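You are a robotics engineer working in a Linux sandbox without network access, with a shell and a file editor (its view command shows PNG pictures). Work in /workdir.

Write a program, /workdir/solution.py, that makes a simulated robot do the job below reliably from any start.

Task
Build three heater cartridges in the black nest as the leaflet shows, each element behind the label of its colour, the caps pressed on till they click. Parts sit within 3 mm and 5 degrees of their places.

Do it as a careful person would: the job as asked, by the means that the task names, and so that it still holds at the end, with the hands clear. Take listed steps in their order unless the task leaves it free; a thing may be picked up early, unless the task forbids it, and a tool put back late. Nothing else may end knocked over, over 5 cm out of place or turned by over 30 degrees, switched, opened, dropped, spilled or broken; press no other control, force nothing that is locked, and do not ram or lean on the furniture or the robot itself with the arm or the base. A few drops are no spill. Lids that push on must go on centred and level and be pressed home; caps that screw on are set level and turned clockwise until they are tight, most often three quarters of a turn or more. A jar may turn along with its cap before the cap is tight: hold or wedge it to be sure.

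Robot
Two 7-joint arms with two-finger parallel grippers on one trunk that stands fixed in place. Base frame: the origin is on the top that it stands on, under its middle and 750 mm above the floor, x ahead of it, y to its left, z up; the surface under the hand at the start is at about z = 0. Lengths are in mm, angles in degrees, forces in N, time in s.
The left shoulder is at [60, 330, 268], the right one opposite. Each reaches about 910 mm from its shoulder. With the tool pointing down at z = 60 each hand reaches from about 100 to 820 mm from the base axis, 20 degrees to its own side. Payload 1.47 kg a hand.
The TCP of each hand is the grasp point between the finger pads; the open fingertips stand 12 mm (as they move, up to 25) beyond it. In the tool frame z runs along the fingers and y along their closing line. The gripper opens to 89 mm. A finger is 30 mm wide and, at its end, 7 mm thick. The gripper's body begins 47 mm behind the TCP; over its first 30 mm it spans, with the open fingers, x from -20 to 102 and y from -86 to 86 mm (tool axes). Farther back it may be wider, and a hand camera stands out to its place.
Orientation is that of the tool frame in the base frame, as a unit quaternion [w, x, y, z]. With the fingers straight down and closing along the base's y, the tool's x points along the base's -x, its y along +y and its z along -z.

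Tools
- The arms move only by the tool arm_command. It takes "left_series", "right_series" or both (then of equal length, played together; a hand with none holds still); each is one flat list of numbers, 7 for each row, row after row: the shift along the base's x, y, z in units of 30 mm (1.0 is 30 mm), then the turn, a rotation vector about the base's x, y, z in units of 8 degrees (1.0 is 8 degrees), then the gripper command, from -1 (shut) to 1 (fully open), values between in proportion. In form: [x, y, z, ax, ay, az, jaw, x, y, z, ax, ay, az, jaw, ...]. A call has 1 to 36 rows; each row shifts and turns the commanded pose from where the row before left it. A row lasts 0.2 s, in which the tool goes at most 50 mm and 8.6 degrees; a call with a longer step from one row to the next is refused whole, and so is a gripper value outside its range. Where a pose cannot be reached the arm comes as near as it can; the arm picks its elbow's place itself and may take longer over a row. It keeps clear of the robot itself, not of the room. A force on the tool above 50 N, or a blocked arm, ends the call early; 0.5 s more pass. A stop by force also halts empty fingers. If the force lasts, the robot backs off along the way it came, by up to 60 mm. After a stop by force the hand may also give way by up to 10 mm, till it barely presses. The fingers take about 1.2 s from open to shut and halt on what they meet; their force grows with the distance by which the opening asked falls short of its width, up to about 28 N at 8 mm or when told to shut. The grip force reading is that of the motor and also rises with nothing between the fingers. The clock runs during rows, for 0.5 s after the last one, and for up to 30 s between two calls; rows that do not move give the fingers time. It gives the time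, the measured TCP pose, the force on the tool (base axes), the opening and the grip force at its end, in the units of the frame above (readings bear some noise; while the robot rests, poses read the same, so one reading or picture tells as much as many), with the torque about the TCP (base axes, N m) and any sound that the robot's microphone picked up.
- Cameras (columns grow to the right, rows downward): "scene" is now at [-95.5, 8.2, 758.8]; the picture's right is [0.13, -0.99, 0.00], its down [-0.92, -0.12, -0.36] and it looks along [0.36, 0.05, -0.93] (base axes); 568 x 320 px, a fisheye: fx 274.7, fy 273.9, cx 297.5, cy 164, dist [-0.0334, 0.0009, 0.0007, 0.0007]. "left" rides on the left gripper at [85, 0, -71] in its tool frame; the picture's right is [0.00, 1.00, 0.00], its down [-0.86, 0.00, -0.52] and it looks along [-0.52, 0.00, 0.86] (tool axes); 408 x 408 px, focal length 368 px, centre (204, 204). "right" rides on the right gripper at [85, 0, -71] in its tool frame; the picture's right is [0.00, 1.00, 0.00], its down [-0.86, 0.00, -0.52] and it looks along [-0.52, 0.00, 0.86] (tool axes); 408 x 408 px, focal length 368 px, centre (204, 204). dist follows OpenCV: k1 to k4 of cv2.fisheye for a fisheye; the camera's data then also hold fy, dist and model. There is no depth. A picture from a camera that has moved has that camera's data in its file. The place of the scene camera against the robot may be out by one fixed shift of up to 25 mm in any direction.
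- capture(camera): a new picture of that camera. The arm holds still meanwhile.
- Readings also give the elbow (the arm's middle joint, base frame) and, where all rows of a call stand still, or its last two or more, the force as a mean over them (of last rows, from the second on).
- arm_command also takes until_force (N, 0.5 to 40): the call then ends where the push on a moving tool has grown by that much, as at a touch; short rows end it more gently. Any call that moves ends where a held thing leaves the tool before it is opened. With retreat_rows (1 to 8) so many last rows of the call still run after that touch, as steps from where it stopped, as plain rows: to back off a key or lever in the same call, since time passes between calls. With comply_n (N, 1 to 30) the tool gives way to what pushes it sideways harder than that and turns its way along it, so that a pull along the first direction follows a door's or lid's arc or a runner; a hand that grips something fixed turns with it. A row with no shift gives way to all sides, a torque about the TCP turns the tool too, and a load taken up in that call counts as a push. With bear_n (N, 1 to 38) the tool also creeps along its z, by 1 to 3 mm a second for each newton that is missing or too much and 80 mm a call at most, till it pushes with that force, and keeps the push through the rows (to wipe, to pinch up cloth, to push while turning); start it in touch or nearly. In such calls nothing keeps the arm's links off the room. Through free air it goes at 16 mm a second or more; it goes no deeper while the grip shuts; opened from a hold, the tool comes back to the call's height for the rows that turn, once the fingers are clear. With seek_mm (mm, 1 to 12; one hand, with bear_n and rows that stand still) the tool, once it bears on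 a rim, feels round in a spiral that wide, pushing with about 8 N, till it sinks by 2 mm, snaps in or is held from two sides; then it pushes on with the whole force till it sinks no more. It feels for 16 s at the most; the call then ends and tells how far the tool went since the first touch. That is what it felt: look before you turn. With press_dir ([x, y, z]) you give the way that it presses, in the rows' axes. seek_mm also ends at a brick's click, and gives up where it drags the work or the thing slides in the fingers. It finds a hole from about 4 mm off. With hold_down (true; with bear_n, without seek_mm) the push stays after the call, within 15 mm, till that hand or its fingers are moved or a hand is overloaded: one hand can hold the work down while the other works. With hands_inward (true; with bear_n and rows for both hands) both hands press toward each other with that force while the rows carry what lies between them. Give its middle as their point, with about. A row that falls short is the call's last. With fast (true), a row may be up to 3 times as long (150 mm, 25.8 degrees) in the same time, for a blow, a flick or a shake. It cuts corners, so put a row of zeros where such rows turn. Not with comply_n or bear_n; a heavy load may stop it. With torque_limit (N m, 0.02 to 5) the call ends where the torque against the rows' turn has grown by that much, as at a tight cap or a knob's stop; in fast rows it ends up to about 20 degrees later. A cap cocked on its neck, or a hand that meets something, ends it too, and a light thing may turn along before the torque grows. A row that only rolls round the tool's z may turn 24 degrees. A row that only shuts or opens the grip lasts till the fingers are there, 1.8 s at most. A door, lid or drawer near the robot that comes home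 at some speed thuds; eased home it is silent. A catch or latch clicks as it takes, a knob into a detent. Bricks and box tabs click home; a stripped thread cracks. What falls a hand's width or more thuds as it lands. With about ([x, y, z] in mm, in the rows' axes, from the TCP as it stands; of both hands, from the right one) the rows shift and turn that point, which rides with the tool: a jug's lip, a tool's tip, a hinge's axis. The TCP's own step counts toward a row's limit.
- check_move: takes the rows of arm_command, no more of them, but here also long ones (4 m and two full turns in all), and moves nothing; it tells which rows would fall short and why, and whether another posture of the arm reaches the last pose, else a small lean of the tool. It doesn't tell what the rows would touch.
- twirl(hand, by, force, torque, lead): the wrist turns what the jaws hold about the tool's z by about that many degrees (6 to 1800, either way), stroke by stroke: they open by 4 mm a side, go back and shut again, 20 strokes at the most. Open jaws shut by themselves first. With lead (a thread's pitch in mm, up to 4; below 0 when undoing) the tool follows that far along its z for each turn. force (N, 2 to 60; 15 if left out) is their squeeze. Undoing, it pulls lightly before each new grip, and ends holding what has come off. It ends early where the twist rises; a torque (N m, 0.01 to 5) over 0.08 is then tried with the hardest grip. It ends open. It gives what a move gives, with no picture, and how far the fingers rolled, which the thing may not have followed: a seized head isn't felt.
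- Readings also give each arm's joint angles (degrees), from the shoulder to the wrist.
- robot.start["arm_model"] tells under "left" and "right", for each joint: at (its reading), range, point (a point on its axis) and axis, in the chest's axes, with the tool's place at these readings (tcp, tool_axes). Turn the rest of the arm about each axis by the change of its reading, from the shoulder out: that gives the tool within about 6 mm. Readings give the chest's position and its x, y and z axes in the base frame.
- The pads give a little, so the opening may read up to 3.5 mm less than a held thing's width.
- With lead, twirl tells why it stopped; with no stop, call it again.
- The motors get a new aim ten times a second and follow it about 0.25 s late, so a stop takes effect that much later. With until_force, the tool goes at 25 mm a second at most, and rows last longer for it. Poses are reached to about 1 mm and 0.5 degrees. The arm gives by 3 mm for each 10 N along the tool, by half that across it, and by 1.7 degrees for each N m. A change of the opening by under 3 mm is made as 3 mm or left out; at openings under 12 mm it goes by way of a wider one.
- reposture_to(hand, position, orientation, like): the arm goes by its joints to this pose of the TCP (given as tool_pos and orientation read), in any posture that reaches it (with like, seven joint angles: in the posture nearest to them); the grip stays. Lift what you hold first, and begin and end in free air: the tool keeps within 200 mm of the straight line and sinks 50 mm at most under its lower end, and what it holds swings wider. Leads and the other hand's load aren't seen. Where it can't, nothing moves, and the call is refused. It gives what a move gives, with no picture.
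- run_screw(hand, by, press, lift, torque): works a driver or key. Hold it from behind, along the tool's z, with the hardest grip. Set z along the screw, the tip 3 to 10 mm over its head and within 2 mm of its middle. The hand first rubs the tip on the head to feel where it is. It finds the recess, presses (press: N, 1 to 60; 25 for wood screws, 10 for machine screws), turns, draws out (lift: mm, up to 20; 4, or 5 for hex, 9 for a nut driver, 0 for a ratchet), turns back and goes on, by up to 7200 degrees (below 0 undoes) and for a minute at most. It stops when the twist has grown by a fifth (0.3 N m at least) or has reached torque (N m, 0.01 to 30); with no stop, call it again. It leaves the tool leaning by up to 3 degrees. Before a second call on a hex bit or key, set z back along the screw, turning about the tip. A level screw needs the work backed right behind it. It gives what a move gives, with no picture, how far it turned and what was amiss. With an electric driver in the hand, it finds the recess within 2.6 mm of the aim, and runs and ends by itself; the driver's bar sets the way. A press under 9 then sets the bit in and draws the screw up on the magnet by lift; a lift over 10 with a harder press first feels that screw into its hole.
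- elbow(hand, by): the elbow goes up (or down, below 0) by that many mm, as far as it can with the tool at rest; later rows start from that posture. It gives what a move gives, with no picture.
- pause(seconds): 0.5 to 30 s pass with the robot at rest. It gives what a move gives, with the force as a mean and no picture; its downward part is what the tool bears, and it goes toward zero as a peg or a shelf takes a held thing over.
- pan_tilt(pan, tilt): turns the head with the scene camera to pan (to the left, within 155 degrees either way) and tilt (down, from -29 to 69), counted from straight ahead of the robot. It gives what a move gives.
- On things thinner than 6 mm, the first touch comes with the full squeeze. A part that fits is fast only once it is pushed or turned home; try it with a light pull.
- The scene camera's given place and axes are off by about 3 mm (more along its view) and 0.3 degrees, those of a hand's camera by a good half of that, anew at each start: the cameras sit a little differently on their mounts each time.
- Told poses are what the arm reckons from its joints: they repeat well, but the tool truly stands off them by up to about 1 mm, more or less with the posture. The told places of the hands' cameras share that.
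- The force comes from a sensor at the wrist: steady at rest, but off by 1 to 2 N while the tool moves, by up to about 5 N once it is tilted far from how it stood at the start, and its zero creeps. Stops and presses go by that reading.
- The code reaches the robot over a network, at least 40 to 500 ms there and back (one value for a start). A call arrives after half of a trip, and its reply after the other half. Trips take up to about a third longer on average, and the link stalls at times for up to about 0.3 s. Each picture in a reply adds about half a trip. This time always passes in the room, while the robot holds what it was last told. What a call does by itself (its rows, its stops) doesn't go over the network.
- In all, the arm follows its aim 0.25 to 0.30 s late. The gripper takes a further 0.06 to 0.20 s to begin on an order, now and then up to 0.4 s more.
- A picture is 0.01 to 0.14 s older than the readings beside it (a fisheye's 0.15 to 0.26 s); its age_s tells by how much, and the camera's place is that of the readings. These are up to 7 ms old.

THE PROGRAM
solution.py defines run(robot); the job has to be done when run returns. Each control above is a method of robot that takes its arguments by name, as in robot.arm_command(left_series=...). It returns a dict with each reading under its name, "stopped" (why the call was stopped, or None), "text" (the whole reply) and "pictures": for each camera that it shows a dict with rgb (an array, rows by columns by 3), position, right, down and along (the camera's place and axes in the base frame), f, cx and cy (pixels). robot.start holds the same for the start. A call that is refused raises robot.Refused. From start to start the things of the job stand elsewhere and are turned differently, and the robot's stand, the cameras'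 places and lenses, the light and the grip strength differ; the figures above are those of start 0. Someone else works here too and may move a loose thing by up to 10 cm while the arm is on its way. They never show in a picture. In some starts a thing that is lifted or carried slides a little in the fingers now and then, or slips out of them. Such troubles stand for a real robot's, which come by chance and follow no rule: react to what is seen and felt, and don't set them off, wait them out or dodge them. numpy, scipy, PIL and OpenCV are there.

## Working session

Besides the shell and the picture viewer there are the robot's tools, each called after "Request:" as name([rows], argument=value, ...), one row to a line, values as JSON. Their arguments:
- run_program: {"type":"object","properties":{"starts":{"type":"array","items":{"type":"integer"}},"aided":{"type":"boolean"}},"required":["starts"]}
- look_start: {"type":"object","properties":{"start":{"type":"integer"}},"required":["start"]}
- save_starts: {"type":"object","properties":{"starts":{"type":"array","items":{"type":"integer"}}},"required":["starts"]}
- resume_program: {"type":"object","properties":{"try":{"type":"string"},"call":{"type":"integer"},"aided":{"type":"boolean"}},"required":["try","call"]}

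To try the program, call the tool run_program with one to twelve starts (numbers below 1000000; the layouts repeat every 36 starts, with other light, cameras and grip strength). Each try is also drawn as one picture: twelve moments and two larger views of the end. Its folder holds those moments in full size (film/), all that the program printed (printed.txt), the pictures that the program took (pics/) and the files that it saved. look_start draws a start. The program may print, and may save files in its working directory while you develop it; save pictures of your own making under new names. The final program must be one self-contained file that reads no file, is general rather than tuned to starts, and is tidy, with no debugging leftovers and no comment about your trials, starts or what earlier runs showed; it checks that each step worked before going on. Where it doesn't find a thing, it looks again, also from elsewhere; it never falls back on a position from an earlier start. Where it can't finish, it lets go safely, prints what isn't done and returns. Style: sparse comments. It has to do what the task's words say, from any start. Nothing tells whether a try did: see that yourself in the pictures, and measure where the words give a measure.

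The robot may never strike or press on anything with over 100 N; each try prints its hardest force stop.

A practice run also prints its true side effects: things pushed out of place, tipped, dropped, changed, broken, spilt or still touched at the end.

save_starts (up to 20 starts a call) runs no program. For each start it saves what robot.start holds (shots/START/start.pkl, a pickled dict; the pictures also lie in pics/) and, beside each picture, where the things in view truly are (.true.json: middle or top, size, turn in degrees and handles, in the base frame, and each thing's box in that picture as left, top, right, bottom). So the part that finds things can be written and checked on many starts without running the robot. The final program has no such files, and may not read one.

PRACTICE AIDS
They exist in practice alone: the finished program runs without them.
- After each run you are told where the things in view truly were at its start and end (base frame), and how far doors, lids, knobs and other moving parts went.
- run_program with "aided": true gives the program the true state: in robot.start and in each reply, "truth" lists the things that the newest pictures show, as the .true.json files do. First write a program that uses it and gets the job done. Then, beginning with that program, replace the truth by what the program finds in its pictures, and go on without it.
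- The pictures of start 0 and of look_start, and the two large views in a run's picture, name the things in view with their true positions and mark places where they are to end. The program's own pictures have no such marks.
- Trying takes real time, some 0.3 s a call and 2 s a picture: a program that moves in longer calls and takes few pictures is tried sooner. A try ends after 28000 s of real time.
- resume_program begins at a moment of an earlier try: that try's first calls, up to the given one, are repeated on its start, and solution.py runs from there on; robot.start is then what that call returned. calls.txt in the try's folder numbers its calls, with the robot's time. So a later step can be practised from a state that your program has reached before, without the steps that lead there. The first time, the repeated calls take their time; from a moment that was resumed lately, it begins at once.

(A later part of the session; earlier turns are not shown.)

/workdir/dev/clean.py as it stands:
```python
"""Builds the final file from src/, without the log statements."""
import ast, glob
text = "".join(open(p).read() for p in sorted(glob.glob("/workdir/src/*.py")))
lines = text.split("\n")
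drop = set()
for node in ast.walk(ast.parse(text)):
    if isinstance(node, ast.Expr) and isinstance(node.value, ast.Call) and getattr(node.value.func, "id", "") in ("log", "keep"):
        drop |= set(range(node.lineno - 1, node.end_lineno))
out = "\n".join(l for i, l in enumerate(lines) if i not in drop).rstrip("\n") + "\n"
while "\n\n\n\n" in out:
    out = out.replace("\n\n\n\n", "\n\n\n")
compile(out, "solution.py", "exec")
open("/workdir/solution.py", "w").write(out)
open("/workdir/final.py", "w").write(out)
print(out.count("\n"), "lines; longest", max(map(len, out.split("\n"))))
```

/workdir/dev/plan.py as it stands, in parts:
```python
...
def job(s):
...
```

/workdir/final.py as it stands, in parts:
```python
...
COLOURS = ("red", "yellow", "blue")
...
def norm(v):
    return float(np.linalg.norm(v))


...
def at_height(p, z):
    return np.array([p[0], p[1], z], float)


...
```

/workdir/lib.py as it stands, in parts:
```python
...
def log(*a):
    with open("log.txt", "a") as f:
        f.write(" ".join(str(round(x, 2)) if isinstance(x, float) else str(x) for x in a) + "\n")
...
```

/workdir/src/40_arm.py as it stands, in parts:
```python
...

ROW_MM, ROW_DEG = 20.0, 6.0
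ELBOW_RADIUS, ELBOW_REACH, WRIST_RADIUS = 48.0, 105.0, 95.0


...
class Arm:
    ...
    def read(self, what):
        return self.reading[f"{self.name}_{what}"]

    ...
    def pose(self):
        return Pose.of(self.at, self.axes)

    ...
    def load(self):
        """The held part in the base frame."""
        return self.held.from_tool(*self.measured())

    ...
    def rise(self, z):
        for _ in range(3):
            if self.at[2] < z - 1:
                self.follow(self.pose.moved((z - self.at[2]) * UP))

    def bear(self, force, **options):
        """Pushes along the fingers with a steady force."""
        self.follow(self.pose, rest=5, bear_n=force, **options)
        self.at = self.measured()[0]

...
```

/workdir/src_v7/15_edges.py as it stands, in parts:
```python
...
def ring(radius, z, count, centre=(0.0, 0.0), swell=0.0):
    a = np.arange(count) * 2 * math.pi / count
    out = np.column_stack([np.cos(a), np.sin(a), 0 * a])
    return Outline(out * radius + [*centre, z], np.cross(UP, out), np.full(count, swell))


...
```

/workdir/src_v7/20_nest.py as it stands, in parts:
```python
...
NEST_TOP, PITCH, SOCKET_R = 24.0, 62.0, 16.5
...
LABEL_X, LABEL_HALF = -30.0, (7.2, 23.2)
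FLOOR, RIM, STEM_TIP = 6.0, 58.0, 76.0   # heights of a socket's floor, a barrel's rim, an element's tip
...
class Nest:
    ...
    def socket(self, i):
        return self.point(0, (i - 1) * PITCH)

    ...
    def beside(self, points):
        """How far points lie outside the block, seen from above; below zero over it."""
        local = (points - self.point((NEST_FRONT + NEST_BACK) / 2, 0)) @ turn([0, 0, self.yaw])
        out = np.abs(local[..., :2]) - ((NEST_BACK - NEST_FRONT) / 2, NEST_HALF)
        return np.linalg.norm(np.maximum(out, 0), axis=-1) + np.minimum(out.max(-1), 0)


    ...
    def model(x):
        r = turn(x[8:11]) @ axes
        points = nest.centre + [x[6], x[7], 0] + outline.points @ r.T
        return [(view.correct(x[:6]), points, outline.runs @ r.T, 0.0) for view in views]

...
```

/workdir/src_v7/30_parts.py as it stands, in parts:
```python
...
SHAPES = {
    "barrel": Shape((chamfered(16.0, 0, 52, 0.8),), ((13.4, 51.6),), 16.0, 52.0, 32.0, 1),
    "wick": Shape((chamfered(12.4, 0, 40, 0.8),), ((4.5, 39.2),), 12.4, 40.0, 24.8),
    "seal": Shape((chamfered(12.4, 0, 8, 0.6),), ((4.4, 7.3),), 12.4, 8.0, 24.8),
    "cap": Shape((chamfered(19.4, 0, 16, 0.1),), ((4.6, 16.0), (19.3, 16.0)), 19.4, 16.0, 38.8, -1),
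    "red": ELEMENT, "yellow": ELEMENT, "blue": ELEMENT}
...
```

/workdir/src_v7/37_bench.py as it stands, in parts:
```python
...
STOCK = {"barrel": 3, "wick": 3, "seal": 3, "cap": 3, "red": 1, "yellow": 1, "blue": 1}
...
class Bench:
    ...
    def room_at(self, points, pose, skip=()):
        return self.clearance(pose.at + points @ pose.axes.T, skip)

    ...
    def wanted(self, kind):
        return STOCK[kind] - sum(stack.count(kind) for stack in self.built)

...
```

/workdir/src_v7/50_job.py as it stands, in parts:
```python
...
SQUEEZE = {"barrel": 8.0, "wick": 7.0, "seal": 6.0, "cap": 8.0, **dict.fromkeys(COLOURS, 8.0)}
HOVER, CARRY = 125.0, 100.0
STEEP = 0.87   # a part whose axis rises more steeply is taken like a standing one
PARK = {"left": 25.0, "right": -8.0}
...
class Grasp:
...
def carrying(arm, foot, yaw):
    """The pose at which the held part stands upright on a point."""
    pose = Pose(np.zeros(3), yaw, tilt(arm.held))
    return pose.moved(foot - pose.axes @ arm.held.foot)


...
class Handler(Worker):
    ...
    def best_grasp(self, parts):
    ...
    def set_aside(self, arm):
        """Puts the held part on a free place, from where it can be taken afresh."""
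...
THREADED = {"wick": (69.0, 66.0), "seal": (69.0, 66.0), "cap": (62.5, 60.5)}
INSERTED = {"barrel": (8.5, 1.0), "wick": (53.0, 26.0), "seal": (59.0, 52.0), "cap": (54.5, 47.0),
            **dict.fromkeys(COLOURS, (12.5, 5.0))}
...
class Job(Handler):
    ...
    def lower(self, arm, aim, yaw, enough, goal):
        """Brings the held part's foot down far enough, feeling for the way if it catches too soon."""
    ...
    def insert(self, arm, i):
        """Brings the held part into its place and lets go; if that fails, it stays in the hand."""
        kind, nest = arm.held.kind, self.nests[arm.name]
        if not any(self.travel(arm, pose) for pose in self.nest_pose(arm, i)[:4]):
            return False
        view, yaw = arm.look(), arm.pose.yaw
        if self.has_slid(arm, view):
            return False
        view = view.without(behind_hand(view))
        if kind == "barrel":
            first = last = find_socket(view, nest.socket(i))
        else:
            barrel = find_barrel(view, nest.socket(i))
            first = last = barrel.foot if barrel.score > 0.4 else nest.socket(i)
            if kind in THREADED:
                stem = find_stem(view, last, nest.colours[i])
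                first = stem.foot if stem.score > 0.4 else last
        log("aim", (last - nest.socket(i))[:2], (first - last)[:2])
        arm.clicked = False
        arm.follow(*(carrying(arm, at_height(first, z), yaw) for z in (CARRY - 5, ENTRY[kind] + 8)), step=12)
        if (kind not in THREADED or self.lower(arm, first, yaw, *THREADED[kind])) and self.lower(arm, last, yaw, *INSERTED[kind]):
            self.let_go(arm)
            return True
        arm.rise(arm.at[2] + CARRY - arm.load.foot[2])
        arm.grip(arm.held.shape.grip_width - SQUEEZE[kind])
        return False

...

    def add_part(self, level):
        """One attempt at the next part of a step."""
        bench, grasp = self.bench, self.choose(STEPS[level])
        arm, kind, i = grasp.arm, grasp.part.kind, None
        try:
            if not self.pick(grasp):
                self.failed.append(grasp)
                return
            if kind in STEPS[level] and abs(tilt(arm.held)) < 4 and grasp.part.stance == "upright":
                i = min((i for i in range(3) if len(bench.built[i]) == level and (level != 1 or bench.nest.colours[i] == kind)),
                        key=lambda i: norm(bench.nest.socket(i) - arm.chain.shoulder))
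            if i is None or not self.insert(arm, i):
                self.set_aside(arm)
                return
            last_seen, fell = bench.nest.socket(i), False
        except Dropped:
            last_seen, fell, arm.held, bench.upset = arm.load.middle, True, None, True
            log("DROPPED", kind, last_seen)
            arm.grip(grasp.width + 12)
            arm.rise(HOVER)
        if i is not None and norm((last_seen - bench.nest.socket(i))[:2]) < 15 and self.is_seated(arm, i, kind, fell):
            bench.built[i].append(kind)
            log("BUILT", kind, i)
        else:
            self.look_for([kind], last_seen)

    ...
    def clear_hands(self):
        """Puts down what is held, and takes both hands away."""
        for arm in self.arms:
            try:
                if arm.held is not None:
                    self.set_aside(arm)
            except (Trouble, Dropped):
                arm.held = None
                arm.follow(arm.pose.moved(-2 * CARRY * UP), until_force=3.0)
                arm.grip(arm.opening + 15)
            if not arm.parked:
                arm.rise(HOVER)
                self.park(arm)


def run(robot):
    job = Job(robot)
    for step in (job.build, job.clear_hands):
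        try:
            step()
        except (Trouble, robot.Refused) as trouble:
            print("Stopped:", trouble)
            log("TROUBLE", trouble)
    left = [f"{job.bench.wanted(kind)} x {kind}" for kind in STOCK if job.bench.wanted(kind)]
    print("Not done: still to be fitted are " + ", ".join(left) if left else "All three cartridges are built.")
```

```bash
cd /workdir; python3 dev/clean.py; awk 'length>120 {print FILENAME":"FNR": "$0}' src/*.py | grep -v "log("; grep -n "#" final.py | cut -c1-170
```

```text
1812 lines; longest 135
src/15_edges.py:98:     return np.array([a * np.array(first) + b * np.array(second) for a in s for b in s if a * a + b * b <= reach ** 2 * 1.1])
src/20_nest.py:31:         return self.box(LABEL_X + LABEL_HALF[0] * np.array([-1, 1]), (i - 1) * PITCH + LABEL_HALF[1] * np.array([-1, 1]), 0)
src/20_nest.py:104:         return np.concatenate([0.1 * (m[0].project(m[1][::9]) - s).ravel() for m, s in zip(model(x), seen)] + [x / spread])
src/30_parts.py:227:             parts += [(centred(resting(kind, spot, yaw)), prior) for yaw in range(0, 360 if kind in COLOURS else 180, 12)]
src/37_bench.py:24:     return np.concatenate([ring(radius, z, 20, (x, y)).points for z in np.linspace(low, high, 2 + int(abs(high - low) / 40))])
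src/37_bench.py:60:                     drums += [(x, y, radius, 0, z + radius) for x, y, z in map(part.point, np.linspace(4, height - 4, 4))]
src/37_bench.py:86:         things = [drum(x, y, radius + 2, low, min(high + 1, view.place[2] - 30)) for x, y, radius, low, high in self.robot_drums()]
src/37_bench.py:103:         return sorted((p for p in self.parts if norm((p.middle - point)[:2]) < reach), key=lambda p: norm(p.middle - point))
src/37_bench.py:134:             rivals = [p for p in self.parts if norm((p.middle - part.middle)[:2]) < 0.8 * (p.shape.radius + part.shape.radius)]
src/37_bench.py:139:                 p.kind == part.kind and norm(p.middle - part.middle) < 6 and abs(p.axis @ part.axis) > 0.99 for p in rivals)
src/37_bench.py:146:             low == 0 and norm(part.middle[:2] - (x, y)) < radius + 2 for x, y, radius, low, _ in self.robot_drums() + self.nest.ears())
src/38_fallen.py:35:         self.density = ndimage.gaussian_filter(np.maximum(self.votes, 0) ** 2, 2.5) * (bench.nest.beside(self.voxels) < 80)
src/38_fallen.py:38:                                      for z in np.linspace(solid[0][1] + 1.5, solid[-1][1] - 1.5, 2 + int(solid[-1][1] / 15))])
src/40_arm.py:34:                 return joints if np.all(np.abs(joints - self.limits.mean(1)) < np.ptp(self.limits, axis=1) / 2 - 2) else None
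src/50_job.py:124:             yield [Grasp(arm, part, yaw, lean) for lean in leans if stopgaps or part.axis[2] > 0], cost + 150 * (part.axis[2] < 0)
src/50_job.py:195:             first, last = (replace(pose, yaw=bearing(pose.at - arm.chain.shoulder) + turned) for pose in (arm.pose, goal))
src/50_job.py:299:         spots = [np.array([x, y, 0.0]) for x in (40, 220, 400, bench.back - 150) for y in (-450, -270, -90, 90, 270, 450)]
src/50_job.py:301:         looks = [(centre, toward) for toward in (0, 120, 240)] + [(bench.nest.centre, toward) for toward in (300, 60, 180)]
src/50_job.py:443:         for radius, way, turned in itertools.product((245, 280, 320, 370, 420), range(-80, 41, 8), range(-135, 181, 45)):
src/50_job.py:451:                 options.append((900 / min(room, 35) + norm(pose.at - arm.at) / 30 + abs(turned) / 60 + crowding, pose, part))
src/50_job.py:537:             room = self.bench.room_at(body[body[:, 2] < -40], carrying(arm, at_height(centre, FLOOR + 20), way + turned))
src/50_job.py:545:             arm.follow(carrying(arm, at_height(aim, goal), yaw), step=3.0, until_force=5.0 if arm.held.kind in SOFT else 12.0)
src/50_job.py:582:         if (kind not in THREADED or self.lower(arm, first, yaw, *THREADED[kind])) and self.lower(arm, last, yaw, *INSERTED[kind]):
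src/50_job.py:638:         grasp = self.best_grasp([part for part in parts if bench.nest.beside(part.middle) < 0]) or self.best_grasp(parts)
src/50_job.py:656:                 i = min((i for i in range(3) if len(bench.built[i]) == level and (level != 1 or bench.nest.colours[i] == kind)),
65:# ---------------------------------------------------------------- pictures
153:# ---------------------------------------------------------------- edge fitting
253:# ---------------------------------------------------------------- the nest
258:FLOOR, RIM, STEM_TIP = 6.0, 58.0, 76.0   # heights of a socket's floor, a barrel's rim, an element's tip
362:# ---------------------------------------------------------------- the parts
366:    solids: tuple     # convex pieces, each a tuple of (radius, height) circles
367:    marks: tuple      # (radius, height) circles that show on the top face
371:    mouth: int = 0    # which end of a cup is open: 1 for the top, -1 for the foot
393:    squash: np.ndarray = 0.0   # strain of a soft part in a grip, as a matrix
619:# ---------------------------------------------------------------- the hand's shape
622:FINGER = ((0.0, 7.5), (32.0, 13.0), (55.0, 36.0), (72.0, 42.0))   # distance from the tip, thickness
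668:# ---------------------------------------------------------------- what is on the table
671:LOW, TALL, SLOPE = 102.0, 285.0, 0.45   # above a carton's height there is only the leaflet, which leans back
672:WALL_Y, BACK_X = -525.0, 600.0   # till the side and back walls have been seen
706:        self.upset, self.misread = False, []   # whether parts may have fallen; where a close look proved one wrong
794:            # parts that touch one another show one by one
802:            # one picture cannot tell what lies by the nest from what lies on it
826:# ---------------------------------------------------------------- parts that have fallen on or against the nest
921:# ---------------------------------------------------------------- arms
1128:# ---------------------------------------------------------------- grasps
1133:STEEP = 0.87   # a part whose axis rises more steeply is taken like a standing one
1144:    shift: float = 0.0   # off the part's middle, across the fingers' closing line
1189:            # a leaning hand has to reach past the middle of a flat part
1280:# ---------------------------------------------------------------- moving and looking
1321:        for turned in (90, -90, 160, -160):   # past the post with the camera turned away from it
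1436:# ---------------------------------------------------------------- taking and putting down
1593:# ---------------------------------------------------------------- the job
1597:# heights of a part's foot, as (low enough, aimed at): over the stem's tip, and in its place
1665:            # the squeeze narrows its bore, so that it would bind on the stem
```

```bash
cd /workdir; cp final.py /tmp/final_before.py; python3 - <<'E'
def sub(path, *pairs):
    p='src/'+path; s=open(p).read()
    for a,b in pairs:
        assert s.count(a)==1,(path,a,s.count(a))
        s=s.replace(a,b)
    open(p,'w').write(s)
sub('15_edges.py',("np.array(second) for a in s for b in s if","np.array(second)\n                     for a in s for b in s if"))
sub('20_nest.py',("np.array([-1, 1]), (i - 1) * PITCH + LABEL_HALF[1]","np.array([-1, 1]),\n                        (i - 1) * PITCH + LABEL_HALF[1]"),
 ("ravel() for m, s in zip(model(x), seen)]","ravel()\n                               for m, s in zip(model(x), seen)]"))
sub('30_parts.py',("yaw)), prior) for yaw in range(0, 360 if","yaw)), prior)\n                      for yaw in range(0, 360 if"))
sub('37_bench.py',("(x, y)).points for z in np.linspace(low","(x, y)).points\n                           for z in np.linspace(low"),
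 ("z + radius) for x, y, z in map(","z + radius)\n                              for x, y, z in map("),
 ("view.place[2] - 30)) for x, y, radius","view.place[2] - 30))\n                  for x, y, radius"),
 ("< reach), key=lambda p: norm(p.middle - point))","< reach),\n                      key=lambda p: norm(p.middle - point))"),
 ("rivals = [p for p in self.parts if norm(","rivals = [p for p in self.parts\n                      if norm("),
 ("> 0.99 for p in rivals)","> 0.99\n                for p in rivals)"),
 ("< radius + 2 for x, y, radius, low, _ in","< radius + 2\n            for x, y, radius, low, _ in"))
sub('38_fallen.py',("""        self.density = ndimage.gaussian_filter(np.maximum(self.votes, 0) ** 2, 2.5) * (bench.nest.beside(self.voxels) < 80)
        shape = SHAPES[kind]
        self.inner = np.concatenate([ring(solid[1][0] - 1.5, z - shape.height / 2, 6).points for solid in shape.solids
                                     for z in np.linspace(solid[0][1] + 1.5, solid[-1][1] - 1.5, 2 + int(solid[-1][1] / 15))])
""","""        self.density = ndimage.gaussian_filter(np.maximum(self.votes, 0) ** 2, 2.5)
        self.density *= bench.nest.beside(self.voxels) < 80
        shape = SHAPES[kind]
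        self.inner = np.concatenate([ring(radius - 1.5, z - shape.height / 2, 6).points
                                     for (_, low), (radius, _), _, (_, high) in shape.solids
                                     for z in np.linspace(low + 1.5, high - 1.5, 2 + int(high / 15))])
"""))
sub('40_arm.py',("""                return joints if np.all(np.abs(joints - self.limits.mean(1)) < np.ptp(self.limits, axis=1) / 2 - 2) else None
""","""                return joints if np.all((joints > self.limits[:, 0] + 2) & (joints < self.limits[:, 1] - 2)) else None
"""))
sub('50_job.py',("""            yield [Grasp(arm, part, yaw, lean) for lean in leans if stopgaps or part.axis[2] > 0], cost + 150 * (part.axis[2] < 0)
""","""            if stopgaps or part.axis[2] > 0:
                yield [Grasp(arm, part, yaw, lean) for lean in leans], cost + 150 * (part.axis[2] < 0)
"""),
 ("+ turned) for pose in (arm.pose, goal))","+ turned)\n                           for pose in (arm.pose, goal))"),
 ("bench.back - 150) for y in (-450","bench.back - 150)\n                 for y in (-450"),
 ("""        looks = [(centre, toward) for toward in (0, 120, 240)] + [(bench.nest.centre, toward) for toward in (300, 60, 180)]
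""","""        looks = [(centre, toward) for toward in (0, 120, 240)]
        looks += [(bench.nest.centre, toward) for toward in (300, 60, 180)]
"""),
 ("""        for radius, way, turned in itertools.product((245, 280, 320, 370, 420), range(-80, 41, 8), range(-135, 181, 45)):
""","""        radii = (245, 280, 320, 370, 420)
        for radius, way, turned in itertools.product(radii, range(-80, 41, 8), range(-135, 181, 45)):
"""),
 ("""                options.append((900 / min(room, 35) + norm(pose.at - arm.at) / 30 + abs(turned) / 60 + crowding, pose, part))
""","""                cost = 900 / min(room, 35) + norm(pose.at - arm.at) / 30 + abs(turned) / 60 + crowding
                options.append((cost, pose, part))
"""),
 ("""            room = self.bench.room_at(body[body[:, 2] < -40], carrying(arm, at_height(centre, FLOOR + 20), way + turned))
""","""            lowered = carrying(arm, at_height(centre, FLOOR + 20), way + turned)
            room = self.bench.room_at(body[body[:, 2] < -40], lowered)
"""),
 ("yaw), step=3.0, until_force=5.0 if","yaw), step=3.0,\n                       until_force=5.0 if"),
 ("""        if (kind not in THREADED or self.lower(arm, first, yaw, *THREADED[kind])) and self.lower(arm, last, yaw, *INSERTED[kind]):
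""","""        threaded = kind not in THREADED or self.lower(arm, first, yaw, *THREADED[kind])
        if threaded and self.lower(arm, last, yaw, *INSERTED[kind]):
"""),
 ("""        grasp = self.best_grasp([part for part in parts if bench.nest.beside(part.middle) < 0]) or self.best_grasp(parts)
""","""        on_nest = [part for part in parts if bench.nest.beside(part.middle) < 0]
        grasp = self.best_grasp(on_nest) or self.best_grasp(parts)
"""),
 ("""                i = min((i for i in range(3) if len(bench.built[i]) == level and (level != 1 or bench.nest.colours[i] == kind)),
                        key=lambda i: norm(bench.nest.socket(i) - arm.chain.shoulder))
""","""                i = self.socket_for(arm, kind, level)
"""),
 ("""    def add_part(self, level):
""","""    def socket_for(self, arm, kind, level):
        \"\"\"The nearest socket that is due for a part; an element goes behind the label of its colour.\"\"\"
        nest, built = self.bench.nest, self.bench.built
        due = [i for i in range(3) if len(built[i]) == level and (kind not in COLOURS or nest.colours[i] == kind)]
        return min(due, key=lambda i: norm(nest.socket(i) - arm.chain.shoulder))

    def add_part(self, level):
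"""),
 ("""        except (Trouble, robot.Refused) as trouble:
            print("Stopped:", trouble)
            log("TROUBLE", trouble)
    left = [f"{job.bench.wanted(kind)} x {kind}" for kind in STOCK if job.bench.wanted(kind)]
""","""        except Exception as trouble:   # whatever went wrong, the hands are still to be cleared
            print("Stopped:", trouble)
            log("TROUBLE", traceback.format_exc())
    left = [f"{job.bench.wanted(kind)} x {kind}{' element' * (kind in COLOURS)}"
            for kind in STOCK if job.bench.wanted(kind)]
"""))
E
sh mk.sh; python3 dev/clean.py; diff /tmp/final_before.py final.py | grep -c '^[<>]'; cat dev/dry.py | head -60
```

```text
1841 lines; longest 120
87
# kinematics-only dry run of the whole job
from plan import *
import re,ast,types,copy
from scipy.spatial.transform import Rotation
class Fake:
    class Refused(Exception): pass
    def __init__(s,start):
        s.start=start; s.state={k:v for k,v in start.items() if k.startswith(('left_','right_'))}; s.t=0; s.width={'left':0,'right':0}; s.notes=[]; s.mingap=999
        s.chain={h:lib.Chain(start['arm_model'][h],np.array(start['chest position'])) for h in lib.HANDS}
    def reply(s,stopped=None): return dict(s.state,stopped=stopped,text='',t=s.t)
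    def put(s,h,at,axes,j):
        x,y,z,w=Rotation.from_matrix(axes).as_quat()
        s.state[h+'_tool_pos']=list(at); s.state[h+'_orientation']=[w,x,y,z]; s.state[h+'_joint angles']=list(j)
    def walk(s,kw,do):
        h='left' if 'left_series' in kw else 'right'; rows=np.reshape(kw[h+'_series'],(-1,7))
        w,x,y,z=s.state[h+'_orientation']; axes=Rotation.from_quat([x,y,z,w]).as_matrix(); at=np.array(s.state[h+'_tool_pos']); j=np.array(s.state[h+'_joint angles'])
        for r in rows:
            at=at+30*r[:3]; axes=lib.turn(8*r[3:6])@axes
            j2=s.chain[h].solve(types.SimpleNamespace(at=at,axes=axes),j)
            if j2 is None:
                if do: s.notes.append(('unreachable',h,at.round().tolist(),j.round().tolist()))
                return False
            j=j2
            if do:
                s.put(h,at,axes,j); s.t+=.2; s.state[h+'_opening']=max((r[6]+1)/2*89,s.width[h])
        return True
    def arm_command(s,**kw): return s.reply(None if s.walk(kw,True) else 'short')
    def check_move(s,**kw): return dict(text='' if s.walk(kw,False) else 'fall short')
    def reposture_to(s,hand,position,orientation,like):
        w,x,y,z=orientation; s.put(hand,position,Rotation.from_quat([x,y,z,w]).as_matrix(),like); s.t+=4; return s.reply()
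def full_parts(s):
    P=[(k,np.array(c[:2])) for k,c in truth(s)]
    for f in sorted(glob.glob('/workdir/runs/*/log.txt'))[::-1]:
        if int(f.split('start')[1].split('/')[0])%36==s:
            for l in open(f):
                if l.startswith('parts [') and ' MISSING' in l and 'np.' not in l:
                    L=ast.literal_eval(l[6:l.index(' MISSING')])
                    for k,c,sc in L:
                        if sc>.6 and all(np.linalg.norm(np.array(c)-q)>20 for _,q in P) and sum(a==k for a,_ in P)<lib.STOCK[k]: P.append((k,np.array(c)))
    return P
class Dry(lib.Job):
    def confirm(s,view,part): return part
    def close_on(s,g):
        a=g.arm; s.robot.width[a.name]=g.width-1; a.grip(g.width-8); a.held=g.part.in_tool(*a.measured()); return True
    def has_slid(s,a,v): return False
    def let_go(s,a): s.robot.width[a.name]=0; super().let_go(a)
    def insert(s,arm,i):
        if not any(s.travel(arm,p) for p in s.nest_pose(arm,i)[:4]): s.robot.notes.append(('no way to nest',arm.name,arm.held.kind,arm.at.round().tolist())); return False
        arm.follow(lib.carrying(arm,lib.at_height(s.bench.nest.socket(i),lib.INSERTED[arm.held.kind][1]+3),arm.pose.yaw)); s.let_go(arm); return True
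    def is_seated(s,*a): return True
    def look_for(s,kinds,near=None): s.robot.notes.append(('look_for',kinds))
    def pick(s,g):
        ok=super().pick(g)
        if not ok: s.robot.notes.append(('pick failed',g.part.kind,g.part.middle.round().tolist(),g.arm.name,round(g.yaw),g.lean))
        return ok
    def survey(s):
        for a in s.arms: a.asked=89; a.rise(380); a.follow(a.pose.moved((min(450-a.at[0],0),0,0)))
        b=s.bench; keep=(b.wall,b.back,b.room,b.parts,b.nest); b.wall,b.back,b.room,b.parts,b.nest=lib.WALL_Y,lib.BACK_X,380-b.cells[...,0],[],None
        for a in s.arms: a.chain.wall=b.wall
        n=len(s.look_round(290,-14))
```

```bash
cd /workdir; python3 - <<'E'
p='src/50_job.py'; s=open(p).read()
a="""                if arm.held is not None:
                    self.set_aside(arm)
"""
b="""                if arm.held is not None:
                    arm.lift_load()
                    self.set_aside(arm)
"""
assert s.count(a)==1; s=s.replace(a,b)
a="        arm.rise(arm.at[2] + CARRY - arm.load.foot[2])\n"
assert s.count(a)==1; s=s.replace(a,"        arm.lift_load()\n")
a="HOVER, CARRY = 125.0, 100.0\n"
assert s.count(a)==1; s=s.replace(a,"")
open(p,'w').write(s)
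p='src/40_arm.py'; s=open(p).read()
a="    def bear(self, force, **options):"
s=s.replace(a,"""    def lift_load(self):
        self.rise(self.at[2] + CARRY - self.load.foot[2])

"""+a)
s=s.replace("ROW_MM, ROW_DEG = 20.0, 6.0\n","ROW_MM, ROW_DEG = 20.0, 6.0\nHOVER, CARRY = 125.0, 100.0   # heights of an empty hand over the work, and of a carried part's foot\n")
open(p,'w').write(s)
E
sh mk.sh; cd dev; (timeout 560 python3 dry.py 0 $(seq 0 2 35) > /tmp/dry_a.txt 2>&1 &) ; timeout 560 python3 dry.py 0 $(seq 1 2 35) > /tmp/dry_b.txt 2>&1; sleep 20; cat /tmp/dry_a.txt /tmp/dry_b.txt | cut -c1-150
```

```text
0 0 36 324 0 []
2 0 39 336 0 []
4 0 42 331 0 []
6 0 37 340 0 []
8 0 30 372 0 []
10 0 41 352 0 []
12 0 36 361 0 []
14 0 38 385 0 []
16 0 49 372 0 []
18 0 38 348 0 []
20 0 61 325 0 []
22 0 28 332 0 []
24 0 58 324 0 []
26 0 59 363 0 []
28 0 59 393 0 []
30 0 34 357 0 []
32 0 50 351 0 []
34 0 37 325 0 []
1 0 38 351 0 []
3 0 23 348 0 []
5 0 35 339 0 []
7 0 81 335 0 []
9 0 24 327 0 []
11 0 36 387 0 []
13 0 45 355 0 []
15 0 29 324 0 []
17 0 35 377 0 []
19 0 45 339 0 []
21 0 49 401 0 []
23 0 22 313 0 []
25 0 48 403 0 []
27 0 54 355 2 [('no route', [347.0, -370.0, 330.0], [8.0, -156.0, 123.0], 136, 15), ('pick failed', 'wick', [12.0, -160.0, 20.0], 'right', 136, 15)]
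29 0 36 359 0 []
31 0 49 370 0 []
33 0 35 340 0 []
35 0 61 331 0 []
```

```bash
cd /workdir; python3 dev/clean.py; grep -n "log(\|keep(\|traceback\|open(\|truth" solution.py; python3 -c "import solution"; md5sum solution.py
```

```text
1845 lines; longest 120
138:            gr, gb = np.log(rgb[..., 1] / rgb[..., 0]), np.log(rgb[..., 1] / rgb[..., 2])
33642d6103722292048844d367e14a74  solution.py
```

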